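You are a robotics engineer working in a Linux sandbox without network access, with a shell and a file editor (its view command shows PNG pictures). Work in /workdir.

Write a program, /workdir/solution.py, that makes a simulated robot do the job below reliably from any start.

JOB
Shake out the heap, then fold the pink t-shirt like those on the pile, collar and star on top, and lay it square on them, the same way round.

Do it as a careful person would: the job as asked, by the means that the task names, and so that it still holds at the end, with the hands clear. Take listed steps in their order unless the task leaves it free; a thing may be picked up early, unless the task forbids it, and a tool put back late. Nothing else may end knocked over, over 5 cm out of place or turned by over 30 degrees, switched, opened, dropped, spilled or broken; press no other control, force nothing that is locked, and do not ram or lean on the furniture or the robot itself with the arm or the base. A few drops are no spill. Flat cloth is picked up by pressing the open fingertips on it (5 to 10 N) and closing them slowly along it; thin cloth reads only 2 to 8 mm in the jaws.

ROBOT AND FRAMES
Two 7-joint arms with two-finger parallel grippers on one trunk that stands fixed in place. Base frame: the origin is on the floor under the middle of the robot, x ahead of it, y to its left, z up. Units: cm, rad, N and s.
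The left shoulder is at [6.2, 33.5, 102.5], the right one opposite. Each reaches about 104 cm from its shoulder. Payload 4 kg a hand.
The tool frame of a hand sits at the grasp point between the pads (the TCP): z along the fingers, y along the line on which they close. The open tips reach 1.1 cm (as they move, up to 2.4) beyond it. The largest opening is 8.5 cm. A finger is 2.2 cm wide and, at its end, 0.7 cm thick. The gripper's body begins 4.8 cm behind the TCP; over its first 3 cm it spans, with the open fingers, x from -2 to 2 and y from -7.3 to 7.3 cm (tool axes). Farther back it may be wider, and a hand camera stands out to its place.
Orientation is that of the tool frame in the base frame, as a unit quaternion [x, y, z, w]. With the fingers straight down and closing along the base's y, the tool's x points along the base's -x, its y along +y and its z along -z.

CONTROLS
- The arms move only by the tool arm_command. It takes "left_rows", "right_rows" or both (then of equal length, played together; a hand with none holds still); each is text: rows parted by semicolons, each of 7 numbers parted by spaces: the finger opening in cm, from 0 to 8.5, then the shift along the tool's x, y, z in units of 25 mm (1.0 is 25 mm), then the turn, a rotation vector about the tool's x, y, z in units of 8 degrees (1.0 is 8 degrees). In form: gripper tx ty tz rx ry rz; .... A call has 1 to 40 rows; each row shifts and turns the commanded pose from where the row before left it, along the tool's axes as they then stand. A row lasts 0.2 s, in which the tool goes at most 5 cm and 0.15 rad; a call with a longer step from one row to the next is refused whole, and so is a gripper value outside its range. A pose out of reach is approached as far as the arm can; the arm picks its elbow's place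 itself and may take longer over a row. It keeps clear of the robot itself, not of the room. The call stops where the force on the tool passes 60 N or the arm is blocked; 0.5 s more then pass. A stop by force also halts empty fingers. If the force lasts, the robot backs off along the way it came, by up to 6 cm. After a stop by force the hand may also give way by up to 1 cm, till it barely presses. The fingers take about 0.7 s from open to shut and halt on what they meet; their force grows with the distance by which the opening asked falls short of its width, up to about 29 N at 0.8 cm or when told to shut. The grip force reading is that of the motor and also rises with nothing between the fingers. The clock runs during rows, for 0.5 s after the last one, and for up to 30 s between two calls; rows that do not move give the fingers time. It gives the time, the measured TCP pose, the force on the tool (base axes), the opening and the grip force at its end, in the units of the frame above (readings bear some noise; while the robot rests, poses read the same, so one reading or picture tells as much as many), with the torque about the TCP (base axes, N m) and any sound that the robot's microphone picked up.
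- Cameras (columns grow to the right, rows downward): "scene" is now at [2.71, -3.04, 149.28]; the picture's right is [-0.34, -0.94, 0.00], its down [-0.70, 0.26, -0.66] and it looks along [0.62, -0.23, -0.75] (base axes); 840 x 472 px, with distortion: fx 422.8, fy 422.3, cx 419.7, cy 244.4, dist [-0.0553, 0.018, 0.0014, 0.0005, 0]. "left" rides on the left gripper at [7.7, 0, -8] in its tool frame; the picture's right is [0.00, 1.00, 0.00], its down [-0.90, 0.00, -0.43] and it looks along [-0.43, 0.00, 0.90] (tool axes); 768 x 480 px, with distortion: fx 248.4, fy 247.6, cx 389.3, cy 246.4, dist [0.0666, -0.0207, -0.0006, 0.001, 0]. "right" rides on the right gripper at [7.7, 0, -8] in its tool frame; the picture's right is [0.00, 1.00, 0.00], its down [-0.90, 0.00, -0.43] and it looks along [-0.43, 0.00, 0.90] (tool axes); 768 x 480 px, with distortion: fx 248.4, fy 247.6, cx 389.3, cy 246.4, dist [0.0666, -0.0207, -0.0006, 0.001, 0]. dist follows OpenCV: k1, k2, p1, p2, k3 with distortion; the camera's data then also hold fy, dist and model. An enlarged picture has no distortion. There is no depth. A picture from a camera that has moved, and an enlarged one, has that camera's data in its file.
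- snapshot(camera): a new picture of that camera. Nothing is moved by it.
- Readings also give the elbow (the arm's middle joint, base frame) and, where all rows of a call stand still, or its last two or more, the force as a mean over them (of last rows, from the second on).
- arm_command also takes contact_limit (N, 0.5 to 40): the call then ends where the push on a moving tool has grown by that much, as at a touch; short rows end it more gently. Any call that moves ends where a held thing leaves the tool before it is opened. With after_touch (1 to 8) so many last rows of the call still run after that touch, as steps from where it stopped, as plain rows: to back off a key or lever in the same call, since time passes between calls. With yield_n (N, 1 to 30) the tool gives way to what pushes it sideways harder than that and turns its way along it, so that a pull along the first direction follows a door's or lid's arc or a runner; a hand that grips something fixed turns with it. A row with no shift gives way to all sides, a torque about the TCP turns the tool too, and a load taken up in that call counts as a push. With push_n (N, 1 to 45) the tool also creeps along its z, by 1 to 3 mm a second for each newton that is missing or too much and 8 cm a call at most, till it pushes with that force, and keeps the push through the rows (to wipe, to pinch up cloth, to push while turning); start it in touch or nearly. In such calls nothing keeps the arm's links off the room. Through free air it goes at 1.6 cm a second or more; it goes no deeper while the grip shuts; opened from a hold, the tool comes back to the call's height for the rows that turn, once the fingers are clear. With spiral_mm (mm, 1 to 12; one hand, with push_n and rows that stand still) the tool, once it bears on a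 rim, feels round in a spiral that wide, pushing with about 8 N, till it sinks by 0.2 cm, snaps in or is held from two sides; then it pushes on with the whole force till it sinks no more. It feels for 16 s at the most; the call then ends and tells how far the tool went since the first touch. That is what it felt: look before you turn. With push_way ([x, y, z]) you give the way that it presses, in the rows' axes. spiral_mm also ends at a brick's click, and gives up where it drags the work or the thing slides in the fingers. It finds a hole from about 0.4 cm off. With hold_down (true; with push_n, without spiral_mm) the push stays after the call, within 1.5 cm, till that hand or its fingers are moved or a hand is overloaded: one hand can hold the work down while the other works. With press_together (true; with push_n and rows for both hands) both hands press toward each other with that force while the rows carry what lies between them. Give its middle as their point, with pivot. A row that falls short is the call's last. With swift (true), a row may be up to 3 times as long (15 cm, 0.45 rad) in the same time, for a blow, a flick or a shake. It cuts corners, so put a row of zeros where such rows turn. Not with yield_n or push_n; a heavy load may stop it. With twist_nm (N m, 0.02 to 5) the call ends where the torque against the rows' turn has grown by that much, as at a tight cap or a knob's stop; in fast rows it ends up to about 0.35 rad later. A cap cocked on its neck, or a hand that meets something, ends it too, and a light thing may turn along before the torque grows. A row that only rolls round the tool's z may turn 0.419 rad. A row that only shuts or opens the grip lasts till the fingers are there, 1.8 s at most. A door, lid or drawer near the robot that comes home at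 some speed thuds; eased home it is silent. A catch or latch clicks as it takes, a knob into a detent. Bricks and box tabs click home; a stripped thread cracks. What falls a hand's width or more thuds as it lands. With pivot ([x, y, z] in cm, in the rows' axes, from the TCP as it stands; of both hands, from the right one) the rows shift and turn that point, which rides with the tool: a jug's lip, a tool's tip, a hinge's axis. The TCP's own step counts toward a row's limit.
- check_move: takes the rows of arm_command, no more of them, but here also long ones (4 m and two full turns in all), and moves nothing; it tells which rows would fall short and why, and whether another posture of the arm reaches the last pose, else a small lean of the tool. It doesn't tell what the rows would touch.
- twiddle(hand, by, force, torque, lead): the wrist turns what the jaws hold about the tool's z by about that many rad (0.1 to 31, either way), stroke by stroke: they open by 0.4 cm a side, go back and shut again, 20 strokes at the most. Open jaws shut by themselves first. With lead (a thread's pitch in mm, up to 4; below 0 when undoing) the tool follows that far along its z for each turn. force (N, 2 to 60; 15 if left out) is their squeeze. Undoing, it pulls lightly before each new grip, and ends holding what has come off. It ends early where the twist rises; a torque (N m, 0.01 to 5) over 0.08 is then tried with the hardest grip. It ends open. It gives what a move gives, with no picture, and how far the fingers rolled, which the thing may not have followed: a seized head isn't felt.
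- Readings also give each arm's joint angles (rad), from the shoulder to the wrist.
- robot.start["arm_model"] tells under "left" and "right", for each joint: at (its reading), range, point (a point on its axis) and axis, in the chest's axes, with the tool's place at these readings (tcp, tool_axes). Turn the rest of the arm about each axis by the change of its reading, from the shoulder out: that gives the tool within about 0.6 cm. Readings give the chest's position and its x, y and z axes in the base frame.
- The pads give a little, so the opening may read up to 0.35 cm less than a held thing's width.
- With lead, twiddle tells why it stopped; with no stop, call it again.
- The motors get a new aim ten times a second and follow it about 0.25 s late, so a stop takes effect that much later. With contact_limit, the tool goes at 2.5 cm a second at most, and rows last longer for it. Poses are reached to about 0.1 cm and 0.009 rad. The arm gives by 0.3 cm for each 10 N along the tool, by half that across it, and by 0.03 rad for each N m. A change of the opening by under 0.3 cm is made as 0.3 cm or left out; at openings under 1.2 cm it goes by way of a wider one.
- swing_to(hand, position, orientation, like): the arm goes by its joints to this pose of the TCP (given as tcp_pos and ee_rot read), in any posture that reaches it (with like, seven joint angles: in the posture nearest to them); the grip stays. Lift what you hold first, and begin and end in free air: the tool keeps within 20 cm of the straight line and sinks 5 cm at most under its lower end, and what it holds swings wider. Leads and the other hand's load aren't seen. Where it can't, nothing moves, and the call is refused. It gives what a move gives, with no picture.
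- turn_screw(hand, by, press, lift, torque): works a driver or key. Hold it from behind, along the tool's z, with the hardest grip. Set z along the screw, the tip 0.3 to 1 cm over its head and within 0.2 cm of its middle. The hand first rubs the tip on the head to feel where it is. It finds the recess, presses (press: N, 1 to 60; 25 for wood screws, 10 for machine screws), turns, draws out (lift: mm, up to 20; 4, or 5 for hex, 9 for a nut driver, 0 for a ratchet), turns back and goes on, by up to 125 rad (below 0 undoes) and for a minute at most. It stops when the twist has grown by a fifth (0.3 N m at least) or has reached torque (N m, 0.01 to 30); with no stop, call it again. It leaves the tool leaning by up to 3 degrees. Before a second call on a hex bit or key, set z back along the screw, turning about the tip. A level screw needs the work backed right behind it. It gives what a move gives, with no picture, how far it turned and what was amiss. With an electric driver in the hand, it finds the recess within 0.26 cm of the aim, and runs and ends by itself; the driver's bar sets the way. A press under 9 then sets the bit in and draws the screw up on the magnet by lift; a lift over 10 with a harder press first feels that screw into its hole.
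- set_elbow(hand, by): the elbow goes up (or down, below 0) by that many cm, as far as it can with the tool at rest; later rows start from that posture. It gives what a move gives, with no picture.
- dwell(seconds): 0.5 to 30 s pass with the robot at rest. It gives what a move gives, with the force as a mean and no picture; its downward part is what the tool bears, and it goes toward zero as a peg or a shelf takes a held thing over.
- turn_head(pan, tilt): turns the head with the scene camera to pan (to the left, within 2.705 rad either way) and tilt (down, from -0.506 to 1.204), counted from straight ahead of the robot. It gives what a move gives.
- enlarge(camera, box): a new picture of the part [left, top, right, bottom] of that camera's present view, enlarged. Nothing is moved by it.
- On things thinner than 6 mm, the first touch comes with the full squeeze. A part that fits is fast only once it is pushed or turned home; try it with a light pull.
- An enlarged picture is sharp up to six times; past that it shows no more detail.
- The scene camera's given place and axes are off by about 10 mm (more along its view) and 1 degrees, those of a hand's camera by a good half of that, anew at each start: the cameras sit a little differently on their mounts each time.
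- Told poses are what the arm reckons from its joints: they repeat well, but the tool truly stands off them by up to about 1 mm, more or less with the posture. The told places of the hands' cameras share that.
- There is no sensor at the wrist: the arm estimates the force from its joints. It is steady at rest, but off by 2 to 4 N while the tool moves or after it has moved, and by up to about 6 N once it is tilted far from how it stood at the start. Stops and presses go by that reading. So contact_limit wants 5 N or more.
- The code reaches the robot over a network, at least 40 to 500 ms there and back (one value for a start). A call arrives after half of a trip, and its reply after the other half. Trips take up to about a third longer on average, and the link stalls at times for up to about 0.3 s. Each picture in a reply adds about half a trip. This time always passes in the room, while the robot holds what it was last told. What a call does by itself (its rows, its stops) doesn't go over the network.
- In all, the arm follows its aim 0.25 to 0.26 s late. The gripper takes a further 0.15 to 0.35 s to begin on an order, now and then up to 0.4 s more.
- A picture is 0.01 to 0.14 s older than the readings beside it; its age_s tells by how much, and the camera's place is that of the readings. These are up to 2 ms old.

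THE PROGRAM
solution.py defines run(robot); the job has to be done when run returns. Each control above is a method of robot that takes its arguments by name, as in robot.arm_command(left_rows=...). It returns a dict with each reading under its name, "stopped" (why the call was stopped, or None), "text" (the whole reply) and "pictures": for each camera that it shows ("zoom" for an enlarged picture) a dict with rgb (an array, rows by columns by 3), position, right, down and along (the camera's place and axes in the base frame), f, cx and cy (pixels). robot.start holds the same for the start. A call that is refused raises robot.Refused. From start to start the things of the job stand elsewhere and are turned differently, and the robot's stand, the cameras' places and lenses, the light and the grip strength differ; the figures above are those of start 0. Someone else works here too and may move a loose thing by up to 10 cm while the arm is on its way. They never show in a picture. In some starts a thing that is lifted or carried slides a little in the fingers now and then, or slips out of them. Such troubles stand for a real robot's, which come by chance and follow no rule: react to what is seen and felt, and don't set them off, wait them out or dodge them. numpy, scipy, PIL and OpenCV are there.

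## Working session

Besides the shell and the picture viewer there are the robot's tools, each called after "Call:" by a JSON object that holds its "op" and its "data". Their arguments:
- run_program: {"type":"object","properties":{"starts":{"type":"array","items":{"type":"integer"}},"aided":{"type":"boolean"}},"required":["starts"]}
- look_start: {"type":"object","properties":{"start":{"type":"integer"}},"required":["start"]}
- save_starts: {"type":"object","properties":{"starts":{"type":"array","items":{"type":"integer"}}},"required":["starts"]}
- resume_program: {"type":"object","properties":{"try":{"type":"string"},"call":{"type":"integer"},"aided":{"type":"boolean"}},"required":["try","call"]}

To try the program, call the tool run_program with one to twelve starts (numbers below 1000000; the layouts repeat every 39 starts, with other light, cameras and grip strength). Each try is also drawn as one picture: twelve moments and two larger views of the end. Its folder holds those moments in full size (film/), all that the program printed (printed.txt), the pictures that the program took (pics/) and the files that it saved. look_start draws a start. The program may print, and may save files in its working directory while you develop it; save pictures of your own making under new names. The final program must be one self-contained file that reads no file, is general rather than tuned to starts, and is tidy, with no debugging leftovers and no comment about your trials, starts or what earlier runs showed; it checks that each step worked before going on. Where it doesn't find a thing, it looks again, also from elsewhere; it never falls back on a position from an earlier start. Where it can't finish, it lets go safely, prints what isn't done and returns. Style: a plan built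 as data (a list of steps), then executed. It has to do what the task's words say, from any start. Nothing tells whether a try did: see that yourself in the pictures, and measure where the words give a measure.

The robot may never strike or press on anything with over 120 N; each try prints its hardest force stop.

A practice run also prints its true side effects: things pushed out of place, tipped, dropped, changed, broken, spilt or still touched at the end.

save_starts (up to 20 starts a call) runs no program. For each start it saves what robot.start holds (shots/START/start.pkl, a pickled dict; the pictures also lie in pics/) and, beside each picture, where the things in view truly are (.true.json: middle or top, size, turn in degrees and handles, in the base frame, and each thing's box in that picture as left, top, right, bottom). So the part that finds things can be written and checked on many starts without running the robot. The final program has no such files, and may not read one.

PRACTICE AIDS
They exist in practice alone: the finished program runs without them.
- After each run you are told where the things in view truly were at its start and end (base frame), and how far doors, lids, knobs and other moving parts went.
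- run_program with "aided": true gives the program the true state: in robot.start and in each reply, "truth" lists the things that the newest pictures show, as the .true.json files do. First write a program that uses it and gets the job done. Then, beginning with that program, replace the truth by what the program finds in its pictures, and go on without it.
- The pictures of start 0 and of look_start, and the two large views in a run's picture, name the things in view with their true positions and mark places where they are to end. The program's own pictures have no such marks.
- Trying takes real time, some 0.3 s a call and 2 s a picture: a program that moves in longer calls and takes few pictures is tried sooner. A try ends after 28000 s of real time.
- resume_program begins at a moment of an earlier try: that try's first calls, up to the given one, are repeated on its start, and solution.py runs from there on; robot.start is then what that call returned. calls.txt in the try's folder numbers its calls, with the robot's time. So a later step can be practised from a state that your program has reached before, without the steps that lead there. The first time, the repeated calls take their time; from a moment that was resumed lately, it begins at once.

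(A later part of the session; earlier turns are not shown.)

```bash
cd /workdir && cat dev/e3.py && cat dev/vis.py && cat dev/t3.py
```

```text
def run(robot):
    A=Arms(robot)
    try: n=int(os.getcwd().split('start')[-1])
    except ValueError: n=0
    W=[4,3,4,5][n%4]; PUSH=n%3==0; EDGE=n%2==0; DEEP=[.1,.1,-.05][n%3]
    log('variant W',W,'push',PUSH,'edge',EDGE,'deep',DEEP)
    park=lambda h: (np.array([52,-6+34*SIDE[h],112.]),hand_rot(-20*SIDE[h],20),None)
    def overhead(h,y=-8): return (np.array([57,y,117.]),hand_rot(-15*SIDE[h],25),8.5)
    def silhouette(p,z=TABLE+.5):
        m=rectify(p,pink(p),z); m=ndimage.binary_fill_holes(m)
        m&=~pile_mask&(GRID[...,0]<94)&~((GRID[...,0]>73)&(GRID[...,1]<-29.5))
        lab,k=ndimage.label(m)
        return lab==1+np.argmax(np.bincount(lab.ravel())[1:]) if k else m
    def inward(m,xy,r=5):
        P=GRID[m]; d=np.linalg.norm(P-xy,axis=1); return unit(P[d<r+d.min()].mean(0)-xy)
    def aim(h,xy,psi,lean0=0,flip=True):
        """reachable azimuth and lean near the wanted ones"""
        rad=bearing(np.asarray(xy)-[6,33.5*SIDE[h]])
        if flip and abs(wrap(psi-rad))>90: psi,lean0=psi+180,-lean0
        d=wrap(psi-rad)
        for f in (1,.8,.6,.4,.2,0):
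            l=lean_for(h,xy,TABLE,rad+d*f,lean0)
            if l is not None and abs(l)<=max(35,abs(lean0)): break
        return rad+d*f,(50 if l is None else l)
    def pinch(G,z=TABLE,w=W):
        """G: hand -> (xy, psi, lean, shift)"""
        log('pinch',{h:(np.round(g[0],1).tolist(),round(g[1]),g[2]) for h,g in G.items()})
        G={h:(tuple(g)+(np.zeros(2),))[:4] for h,g in G.items()}
        A.move(**{h:[at(xy,z+9,ps,l,w),at(xy,z+3,ps,l,w),at(xy,z+1.2,ps,l,w),at(xy,z+.5,ps,l,w),at(xy,z+(.2 if PUSH else -DEEP),ps,l,w)] for h,(xy,ps,l,sh) in G.items()},step=11,turn=.35)
        ks=np.linspace(0,1,7)[1:]
        done=False
        if PUSH and z==TABLE:
            try:
                A.move(**{h:[(None,),(None,)]+[(A.pos(h)+np.r_[sh*k,0],None,w*(1-k)) for k in ks] for h,(xy,ps,l,sh) in G.items()},step=4.9,turn=.14,push_n=7,hold=2); done=True
            except robot.Refused as e: log('refused',e)
        if not done:
            A.move(**{h:[at(xy+sh*k,z-DEEP+.04*k,ps,l,w*(1-k)) for k in ks]+[at(xy+sh,z-DEEP+.04+.03*k,ps,l,0) for k in (1,2,3,4)] for h,(xy,ps,l,sh) in G.items()},step=4.9,turn=.14)
        for h in G: A.look(h)
    def up(h,dz,w=None): return (A.pos(h)+[0,0,dz],None,w)
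    def opening(h,w=4.5):
        p=A.pos(h); return [(p+[0,0,.03*k],None,w) for k in (1,2,3,4)]+[(p+[0,0,1.5],),(p+[0,0,9],)]
    def survey(pre=None):
        pre=pre or {}
        A.move(left=pre.get('left',[])+[overhead('left',-4)],right=pre.get('right',[])+[park('right')],step=12,turn=.35)
        return silhouette(A.look('left'))
    def strip(h,pre):
        s=SIDE[h]; o=OTHER[h]; yt=3 if h=='right' else -18; ps=-25*s
        hi=lambda y,z: go(h,[64,y],z,ps,35,0)
        y0=-8
        A.move(**{h:[up(h,3),up(h,12),hi(y0,126),hi(y0,114),hi(y0,127),hi(y0,114),hi(y0,127)],o:(pre or [])+[(np.array([50,-8-40*s,112.]),hand_rot(20*s,20),None)]},step=13,turn=.4,hold=2)
        hang=hang_length(A.look('scene'),64,-24,8,127); log('hang',hang)
        if A.truth and A.truth['top_z']<100: return None
        hang=np.clip(hang,22,48); ze=TABLE+12; run_=hang-10
        end=np.array([63,yt+s*run_])
        A.move(**{h:[hi(yt,TABLE+hang+1),hi(yt+s*1,TABLE+hang-1),go(h,[64,yt+s*run_/2],(TABLE+hang+ze)/2-1,ps,15,0),go(h,end,ze,ps,5,0)],o:[(None,),(None,),(None,),(np.array([55,yt-10*s,110.]),hand_rot(20*s,25),8.5)]},step=6)
        m=silhouette(A.look(o)); A.look('scene')
        m&=(GRID[...,1]-end[1])*s<-8
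        P=GRID[m]
        if not len(P): return None
        d=np.linalg.norm(P-end,axis=1); tip=P[np.argmax(d)]; v=inward(m,tip)
        log('strip tip',tip,'length',d.max().round(1))
        xy=tip+2.2*v
        pinch({o:(xy,*aim(o,xy,bearing(v),10))})
        return np.linalg.norm(np.r_[xy-end,12])
    def spread(span,limit,hang,forward=False,yc=-8):
        """both hands hold: lift, stretch, shake, lay"""
        def both(x,z,sp,lean,w=0):
            xy={h:[x,yc+SIDE[h]*sp/2] for h in HANDS}
            lean=max(lean_for(h,xy[h],TABLE+z,-15*SIDE[h],lean) for h in HANDS)
            return {h:at(xy[h],TABLE+z,-15*SIDE[h],lean,w) for h in HANDS}
        def play(seq,**k): return A.move(**{h:[s[h] for s in seq] for h in HANDS},**k)
        H=hang+3
        play([{h:up(h,3) for h in HANDS},{h:up(h,12) for h in HANDS},both(64,H+2,span-2,25),both(64,H+2,span,25)],step=10)
        A.look('scene')
        play([both(64,H+2,limit,25)],step=1,turn=.14,contact_limit=5)
        span=A.pos('left')[1]-A.pos('right')[1]-.9; log('span',span)
        span-=1.0
        play([both(64,H-6,span-1,25),both(64,H+5,span-1,25),both(64,H-6,span-1,25),both(64,H+2,span,25)],step=13,turn=.4,hold=2)
        hg=hang_length(A.look('scene'),64,yc-span/2,yc+span/2,TABLE+H+2); log('hang',hg); H=np.clip(hg,15,40)+2; hang=H-3
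        if A.truth and A.truth['top_z']<95: return {h:opening(h) for h in HANDS}
        if forward:
            play([both(43,H+2,span,10),both(43,16,span,0),both(55,9,span,0),both(80,3,span,10),both(87,1,span,20),both(87.5,.4,span,20)],step=6)
        else:
            x0=min(91,54+hang+8)
            play([both(x0,H,span,25),both(x0,H-1,span,25),both(x0,H-2,span,25),both(x0-3,H-4,span,25),both((x0+53)/2,H/2-2,span,25),both(55,2,span,5),both(53.5,.4,span,5)],step=6)
        A.look('scene')
        return {h:opening(h) for h in HANDS}
    # calibration pictures and wrist roll
    A.call('turn_head',pan=-0.1,tilt=0.72)
    A.move(left=(np.array([52,14,112.]),hand_rot(-90,0)),right=(np.array([52,-32,112.]),hand_rot(-90,0)),step=12,turn=.4)
    A.look('left');A.look('right')
    A.move(left=(np.array([56,24,108.]),hand_rot(0,15)),right=(np.array([56,-12,112.]),hand_rot(10,25)),step=12,turn=.4)
    pl=A.look('left');pr=A.look('right');A.look('scene')
    m=ndimage.binary_fill_holes(rectify(pl,pink(pl),81.2))&(GRID[...,1]>10)&(GRID[...,0]<83)
    lab,k=ndimage.label(m); m=lab==1+np.argmax(np.bincount(lab.ravel())[1:])
    pile=(GRID[m].min(0)+GRID[m].max(0))/2; log('pile',pile)
    pile_mask=(abs(GRID[...,0]-pile[0])<15)&(GRID[...,1]>pile[1]-11)
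    m=silhouette(pr,81)
    c=GRID[m].mean(0)
    A.move(left=park('left'),right=at(c,92,20,0,4))
    pinch({'right':(c,20,0)},z=79.8,w=4)
    holder='right'; pre=None; flat=False; fresh=2
    while A.now()<150:
        if holder:
            for k in range(fresh):
                span=strip(holder,pre); pre=None
                if span is None: pre={holder:opening(holder)}; break
                if k<fresh-1: pre=opening(holder); A.move(**{holder:pre[:5]}); pre=[up(holder,10)]; holder=OTHER[holder]
            else: pre=spread(span,span+9,28,yc=-11)
            holder=None
        m=survey(pre); pre=None; t=A.truth; A.look('scene')
        C=np.array(t['own_corners'])[:,:2]; N=np.array(t['neck'])[:2]; Z=np.array(t['own_corners'])[:,2]
        depth=ndimage.distance_transform_edt(m)*S
        free=[depth[cell(q)]<2.2 and q[0]>50.5 for q in C]; dist=lambda i,j: np.linalg.norm(C[i]-C[j])
        axis=unit(C[:2].mean(0)-N)
        log('STATE open',t['lies_open'],'area',m.sum()*S*S,'free',free,'hem',dist(0,1).round(1),'sleeves',dist(2,3).round(1),'len',np.linalg.norm(C[:2].mean(0)-N).round(1))
        if t['lies_open']>.86 and axis[0]>.9 and N[0]>50.5: flat=True; break
        far=axis[0]>.8 and t['lies_open']>.86
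        pair=None
        if dist(0,1)>15 and free[0] and free[1]: pair=(0,1)
        elif dist(2,3)>22 and free[2] and free[3]: pair=(2,3)
        elif dist(0,1)>15 and (free[0] or Z[0]>77.5) and (free[1] or Z[1]>77.5): pair=(0,1)
        if pair:
            G={}
            for h,i in zip(HANDS,sorted(pair,key=lambda i:-C[i][1])):
                v=inward(m,C[i]) if free[i] else unit(unit(C[1-i]-C[i])+unit(N-C[i]))
                xy=C[i]+2.3*v
                other=C[sum(pair)-i]
                G[h]=(xy,*aim(h,xy,bearing(other-C[i])+90))
            log('PAIR',pair)
            pinch(G)
            sp=np.linalg.norm(G['left'][0]-G['right'][0])
            pre=spread(min(sp,20),30,37,forward=True) if pair==(0,1) else spread(min(max(sp,30),34),44,33)
        else:
            P=GRID[m&(GRID[...,0]>51)]; tip=P[np.argmax(np.linalg.norm(P-P.mean(0),axis=1))]; v=inward(m,tip); xy=tip+2.2*v
            holder='left' if xy[1]>-6 else 'right'; fresh=1
            log('RESET',tip)
            if holder=='right': A.move(left=park('left'))
            pinch({holder:(xy,*aim(holder,xy,bearing(v)))})
    if not flat: print('not flat'); return
    A.look('right'); A.call('enlarge',camera='scene',box=[250,200,590,440])
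    a=axis; b=np.array([-a[1],a[0]]); O=N; L=np.linalg.norm(C[:2].mean(0)-N); HW=9.0
    def edge(m,p,d):
        while m[cell(p)]: p=p+d*.1
        return p
    lat=lambda p:(p-O)@b
    pre={}
    for h in ('right','left'):
        s=SIDE[h]; Sv=max(C[2:],key=lambda q:s*lat(q)); d=unit(.88*s*b+.47*a)
        g=edge(m,Sv+4.5*unit(.88*a-.47*s*b)-4*d,d)-1.8*d
        r=s*lat(g)-HW; ps=bearing(-s*b); l0,l1=20,-20; sh=np.zeros(2)
        if EDGE: ps=bearing(d)-90*s; l0=l1=0; g=g+d*(1.8+.7-W/2); sh=-d*W/2*.8; r=s*lat(g+sh)-HW
        log('SLEEVE',h,g.round(1),r)
        o=OTHER[h]
        A.move(**{o:pre.get(o,[])+[park(o)],h:[(None,)]*len(pre.get(o,[]))+[go(h,g,TABLE+16,ps,l0,W)]},step=12,turn=.35)
        pinch({h:(g,ps,l0,sh)}); g=g+sh
        pe=wrap(2*bearing(a)-ps) if EDGE else ps
        path=[go(h,g-s*b*r*(1-np.cos(q)),TABLE+.8+.62*r*np.sin(q)**1.3+.6*q/np.pi,ps+wrap(pe-ps)*q/np.pi,l0+(l1-l0)*q/np.pi,0) for q in np.linspace(0,np.pi*.999,10)[1:]]
        A.move(**{h:path},step=4.9,turn=.14); A.look('scene')
        p=A.pos(h); pre={h:[(p+[0,0,.03*k],None,3) for k in(1,2,3,4)]+[(p+np.r_[-s*b*3,2],),(p+np.r_[-s*b*3,10],)]}
    m=survey(pre); A.look('scene')
    C=np.array(A.truth['own_corners'])[:,:2]
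    pre={}
    for h in ('right','left'):
        s=SIDE[h]; Hv=max(C[:2],key=lambda q:s*lat(q)); g=Hv-a*2.5-s*b*1.0
        r=s*lat(Hv)-HW+.5; o=OTHER[h]
        A.move(**{o:pre.get(o,[])+[park(o)]},step=12,turn=.35)
        ps,l=aim(h,g,bearing(a)-12*s); log('FLAP',h,g.round(1),r)
        sh=-s*b*W/2
        pinch({h:(g,ps,l,sh)}); g=g+sh; run_=2*r-1-W/2
        A.move(**{h:[go(h,g-s*b*run_*(1-np.cos(q))/2,TABLE+.8+.55*r*np.sin(q),ps,l,0) for q in np.linspace(0,np.pi,7)[1:]]},step=4.9,turn=.14); A.look('scene')
        pre={h:opening(h,2.5)}
    m=survey(pre); A.look('scene'); A.call('enlarge',camera='scene',box=[250,200,590,440])
    G={}
    for h in HANDS:
        s=SIDE[h]; e=edge(m,O+s*b*7+a*8,-a)
        if EDGE: G[h]=(e+a*(W/2-.7),bearing(s*b),-20,a*W/2*.7)
        else: G[h]=(e+a*2.2,bearing(a)-50*s,20)
    A.move(left=park('left')); pinch(G)
    def both(along,z):
        k=np.clip((along-50)/22,0,1)
        R={h:(hand_rot(G[h][1],G[h][2]) if not EDGE else hand_rot(G[h][1],G[h][2],-SIDE[h]*25*k)) for h in HANDS}
        return {h:(np.array([along,O[1]+7*SIDE[h],TABLE+z])-R[h].apply([0,0,2.4]),R[h],0) for h in HANDS}
    def play(seq,**k): return A.move(**{h:[s[h] for s in seq] for h in HANDS},**k)
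    xf=57; R=22.5-3.3
    x0=xf-R
    seq=[both(O[0]+1,2),both(x0,2)]+[both(xf-R*np.cos(q),2+.72*R*np.sin(q)**1.3) for q in np.linspace(0,np.pi*.999,11)[1:]]
    play(seq[:7],step=4.9,turn=.14); A.look('scene')
    play(seq[7:],step=4.9,turn=.14); A.look('scene')
    m=survey({h:opening(h,3) for h in HANDS}); A.look('scene'); A.call('enlarge',camera='scene',box=[250,200,590,440]); A.look('right')
    # side scoop and carry
    P=GRID[m]; top=P[:,0].max(); xg=top-9.5; row=P[abs(P[:,0]-xg)<.6][:,1]; yl,yr=row.max(),row.min(); yc=(yl+yr)/2
    log('BUNDLE',P.min(0),P.max(0),yl,yr)
    def side(h,x,y,z,w,tilt=48):
        s=SIDE[h]; R=hand_rot(0,0,-s*tilt)
        low=R.apply([0,0,tip_len(w)])+np.array([0,s*np.cos(np.radians(tilt)),-np.sin(np.radians(tilt))])*(w/2+.7)
        return (np.array([x,y,z])-low,R,w)
    E={'left':yl,'right':yr}
    A.move(left=park('left'))
    A.move(**{h:[side(h,xg,E[h]+SIDE[h]*2,TABLE+9,4.5),side(h,xg,E[h]+SIDE[h]*2,TABLE+1.5,4.5),side(h,xg,E[h]+SIDE[h]*2,TABLE+.1,4.5)] for h in HANDS})
    A.move(**{h:[side(h,xg,E[h]+SIDE[h]*(2-k),TABLE+.05,4.5) for k in (1,2,3,4)]+[side(h,xg,E[h]-SIDE[h]*2,TABLE+.05+.02*k,max(0,4.5-k)) for k in range(1,10)] for h in HANDS},step=4.9,turn=.14)
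    A.look('scene');A.look('left');A.look('right')
    A.move(**{h:side(h,xg,E[h]-SIDE[h]*1.5,TABLE+18,0) for h in HANDS},step=4.9,turn=.14)
    A.look('scene');A.look('left');A.look('right')
    d=pile[1]-yc; xt=pile[0]+11.4-9.5
    A.move(**{h:[side(h,x,E[h]-SIDE[h]*1.5+d,z,0) for x,z in((xt-13,TABLE+19),(xt-13,TABLE+17),(xt-2,TABLE+7),(xt,TABLE+4.6))] for h in HANDS},step=4.9,turn=.14)
    A.look('scene')
    A.move(**{h:[side(h,xt,E[h]-SIDE[h]*1.5+d,TABLE+4.6+.02*k,3) for k in range(4)]+[side(h,xt,E[h]+SIDE[h]*3+d,TABLE+4.7,3),side(h,xt,E[h]+SIDE[h]*6+d,TABLE+14,3)] for h in HANDS},step=3,turn=.14)
    A.move(left=overhead('left',pile[1]),right=park('right')); A.look('left'); A.look('scene')
    print('end')
def project(p,P):
    d=np.asarray(P,np.float32)-np.asarray(p['position'],np.float32)
    z=d@np.asarray(p['along'],np.float32); zz=np.maximum(z,1e-3); x=d@np.asarray(p['right'],np.float32)/zz; y=d@np.asarray(p['down'],np.float32)/zz
    k=p.get('dist'); r2=x*x+y*y; bad=(z<=1e-3)|(r2>3.6); r2=np.minimum(r2,4)
    if k is not None:
        s=1+k[0]*r2+k[1]*r2*r2
        x,y=x*s+2*k[2]*x*y+k[3]*(r2+2*x*x), y*s+k[2]*(r2+2*y*y)+2*k[3]*x*y
    return np.stack([np.where(bad,-1e4,p['cx']+p['f']*x),np.where(bad,-1e4,p['cy']+p.get('fy',p['f'])*y)],-1).astype(np.float32)
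def pink(p):
    hsv=cv2.cvtColor(cv2.GaussianBlur(p['rgb'],(0,0),1).astype(np.float32)/255,cv2.COLOR_RGB2HSV)
    h=(hsv[...,0]+180)%360-180
    m=((h>-55)&(h<6)&(hsv[...,1]>.22)&(hsv[...,2]>.12)).astype(np.uint8)
    return cv2.morphologyEx(m,cv2.MORPH_OPEN,np.ones((3,3),np.uint8))
def inside(p,m,P):
    uv=np.rint(project(p,P)).astype(int)
    ok=(uv[...,0]>=0)&(uv[...,0]<m.shape[1])&(uv[...,1]>=0)&(uv[...,1]<m.shape[0])
    return ok&(m[uv[...,1].clip(0,m.shape[0]-1),uv[...,0].clip(0,m.shape[1]-1)]>0)
def lowest(views,c,r,z0,z1,s):
    """views: (picture, slack px)"""
    from scipy import ndimage
    G=np.mgrid[c[0]-r:c[0]+r:s,c[1]-r:c[1]+r:s,z0:z1:s]; P=np.moveaxis(G,0,-1).reshape(-1,3)
    idx=np.arange(len(P))
    for p,slack in views:
        m=pink(p)
        if slack: m=cv2.dilate(m,cv2.getStructuringElement(cv2.MORPH_ELLIPSE,(2*slack+1,)*2))
        idx=idx[inside(p,m,P[idx])]
    if not len(idx): return None
    V=np.zeros(len(P),bool); V[idx]=True
    lab,n=ndimage.label(V.reshape(G.shape[1:]),np.ones((3,3,3)))
    Q=P[lab.ravel()==np.argmax(np.bincount(lab.ravel())[1:])+1]
    zl=Q[:,2].min(); B=Q[Q[:,2]<zl+2.5]
    print('   hull',len(Q),'low',round(zl,1),'mean',B.mean(0).round(1),'ext',np.ptp(B,axis=0).round(1))
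    return np.r_[B[:,:2].mean(0),zl]
import sys; sys.path[:0]=['dev','.']
from fake import *
import solution as s
poly=np.array([(0,0),(-1,5.5),(1,12),(7,21),(15,17),(13,14),(37,14),(37,-14),(13,-14),(15,-17),(7,-21),(1,-12),(-1,-5.5)])+[52.,-8]
def rect(p,im,z):
    m=np.zeros((s.NX,s.NY),np.uint8)
    P=poly if z<80 else (np.array([(55,16),(78,16),(78,35),(55,35)]) if z>81.1 else np.array([(52,-36),(70,-36),(70,-18),(52,-18)]))
    if z<80 and F.t>150 and 'length' in os.environ.get('X','length') and any('BUNDLE' not in x for x in ['']) and F.t>TB: P=np.array([(57,-17),(80,-17),(80,1),(57,1)])
    cv2.fillPoly(m,[np.array([s.cell(q)[::-1] for q in P])],1); return m
s.rectify=rect
import os; s.hang_length=lambda *a:44; TB=float(sys.argv[2]); os.makedirs('/tmp/start'+sys.argv[1],exist_ok=True); os.chdir('/tmp/start'+sys.argv[1])
def truth(f):
    o=.9 if f.t>100 else .5
    C=[[89,6,77.2],[89,-22,77.2],[59,13,77.2],[59,-29,77.2]]
    if f.t<70: C[0]=[70,-8,77.2]
    return dict(name='pink t-shirt',own_corners=C,neck=[52,-8,77],lies_open=o,top_z=130)
F=Fake(2,truth); s.run(F)
```

```bash
cd /workdir && sed -i 's/else: G\[h\]=(e+a\*2.2,bearing(a)-50\*s,20)/else: G[h]=(e+a*2.2,bearing(a)-35*s,20)/' dev/e3.py && (cat dev/lib2.py; sed -n '1,/^def inside/p' dev/vis.py | head -n -1; cat dev/e3.py) > solution.py && python3 dev/t3.py 1 166 2>&1 | tail -40
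```

```text
  T 135 scene [[89, 6, 77.2], [89, -22, 77.2], [59, 13, 77.2], [59, -29, 77.2]] [52, -8, 77] 0.9 130
  T 136 None [[89, 6, 77.2], [89, -22, 77.2], [59, 13, 77.2], [59, -29, 77.2]] [52, -8, 77] 0.9 130
#136 t=163.0 real=0  l:[75.53, -0.53, 81.26] g0.3 F[0.0, 0.0, 0.0] r:[75.53, -15.47, 81.26] g0.3 F[0.0, 0.0, 0.0]
  T 137 scene [[89, 6, 77.2], [89, -22, 77.2], [59, 13, 77.2], [59, -29, 77.2]] [52, -8, 77] 0.9 130
  T 138 None [[89, 6, 77.2], [89, -22, 77.2], [59, 13, 77.2], [59, -29, 77.2]] [52, -8, 77] 0.9 130
#138 t=165.6 real=0  l:[57.0, -4.0, 117.0] g8.5 F[0.0, 0.0, 0.0] r:[52.0, -40.0, 112.0] g3.0 F[0.0, 0.0, 0.0]
  T 139 left [[89, 6, 77.2], [89, -22, 77.2], [59, 13, 77.2], [59, -29, 77.2]] [52, -8, 77] 0.9 130
  T 140 scene [[89, 6, 77.2], [89, -22, 77.2], [59, 13, 77.2], [59, -29, 77.2]] [52, -8, 77] 0.9 130
  T 141 scene [[89, 6, 77.2], [89, -22, 77.2], [59, 13, 77.2], [59, -29, 77.2]] [52, -8, 77] 0.9 130
  T 142 right [[89, 6, 77.2], [89, -22, 77.2], [59, 13, 77.2], [59, -29, 77.2]] [52, -8, 77] 0.9 130
BUNDLE [ 51. -29.] [89. 13.] 6.0 -22.0
  T 143 None [[89, 6, 77.2], [89, -22, 77.2], [59, 13, 77.2], [59, -29, 77.2]] [52, -8, 77] 0.9 130
#143 t=167.0 real=0  l:[52.0, 28.0, 112.0] g8.5 F[0.0, 0.0, 0.0]
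   !!! IK 5.2 ('right', 4, array([ 79., -24.,  90.]), array([-0.18,  1.46,  0.38,  0.06, -1.23,  1.78,  0.04]))
  T 144 None [[89, 6, 77.2], [89, -22, 77.2], [59, 13, 77.2], [59, -29, 77.2]] [52, -8, 77] 0.9 130
#144 t=169.0 real=0  l:[79.5, 7.62, 80.72] g4.5 F[0.0, 0.0, 0.0] r:[79.5, -23.62, 80.72] g4.5 F[0.0, 0.0, 0.0]
   !!! IK 4.1 ('right', 0, array([ 80., -23.,  81.]), array([-0.17,  1.58,  0.44,  0.06, -1.27,  1.69,  0.12]))
  T 145 None [[89, 6, 77.2], [89, -22, 77.2], [59, 13, 77.2], [59, -29, 77.2]] [52, -8, 77] 0.9 130
#145 t=172.2 real=0  l:[79.5, 5.3, 79.34] g0.3 F[0.0, 0.0, 0.0] r:[79.5, -21.3, 79.34] g0.3 F[0.0, 0.0, 0.0]
  T 146 scene [[89, 6, 77.2], [89, -22, 77.2], [59, 13, 77.2], [59, -29, 77.2]] [52, -8, 77] 0.9 130
  T 147 left [[89, 6, 77.2], [89, -22, 77.2], [59, 13, 77.2], [59, -29, 77.2]] [52, -8, 77] 0.9 130
  T 148 right [[89, 6, 77.2], [89, -22, 77.2], [59, 13, 77.2], [59, -29, 77.2]] [52, -8, 77] 0.9 130
   !!! IK 5.4 ('right', 3, array([ 80., -22.,  97.]), array([-0.16,  1.36,  0.66,  0.06, -1.53,  1.82, -0.07]))
  T 149 None [[89, 6, 77.2], [89, -22, 77.2], [59, 13, 77.2], [59, -29, 77.2]] [52, -8, 77] 0.9 130
#149 t=173.6 real=0  l:[79.5, 5.8, 97.11] g0.3 F[0.0, 0.0, 0.0] r:[79.5, -21.8, 97.11] g0.3 F[0.0, 0.0, 0.0]
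  T 150 scene [[89, 6, 77.2], [89, -22, 77.2], [59, 13, 77.2], [59, -29, 77.2]] [52, -8, 77] 0.9 130
  T 151 left [[89, 6, 77.2], [89, -22, 77.2], [59, 13, 77.2], [59, -29, 77.2]] [52, -8, 77] 0.9 130
  T 152 right [[89, 6, 77.2], [89, -22, 77.2], [59, 13, 77.2], [59, -29, 77.2]] [52, -8, 77] 0.9 130
   !!! IK 0.4 ('left', 8, array([55., 39., 98.]), array([-0.09,  0.91,  0.95,  1.28, -1.17,  2.01,  0.99]))
  T 153 None [[89, 6, 77.2], [89, -22, 77.2], [59, 13, 77.2], [59, -29, 77.2]] [52, -8, 77] 0.9 130
#153 t=177.2 real=0  l:[68.4, 39.29, 83.71] g0.3 F[0.0, 0.0, 0.0] r:[68.4, 11.7, 83.71] g0.3 F[0.0, 0.0, 0.0]
  T 154 scene [[89, 6, 77.2], [89, -22, 77.2], [59, 13, 77.2], [59, -29, 77.2]] [52, -8, 77] 0.9 130
   !!! IK 2.9 ('left', 9, array([68., 46., 94.]), array([-0.45,  1.3 ,  0.69,  0.26, -1.42,  2.01,  0.39]))
  T 155 None [[89, 6, 77.2], [89, -22, 77.2], [59, 13, 77.2], [59, -29, 77.2]] [52, -8, 77] 0.9 130
#155 t=179.8 real=0  l:[68.4, 45.75, 94.19] g3.0 F[0.0, 0.0, 0.0] r:[68.4, 5.25, 94.19] g3.0 F[0.0, 0.0, 0.0]
  T 156 None [[89, 6, 77.2], [89, -22, 77.2], [59, 13, 77.2], [59, -29, 77.2]] [52, -8, 77] 0.9 130
#156 t=181.6 real=0  l:[57.0, 25.5, 117.0] g8.5 F[0.0, 0.0, 0.0] r:[52.0, -40.0, 112.0] g3.0 F[0.0, 0.0, 0.0]
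  T 157 left [[89, 6, 77.2], [89, -22, 77.2], [59, 13, 77.2], [59, -29, 77.2]] [52, -8, 77] 0.9 130
  T 158 scene [[89, 6, 77.2], [89, -22, 77.2], [59, 13, 77.2], [59, -29, 77.2]] [52, -8, 77] 0.9 130
end
```

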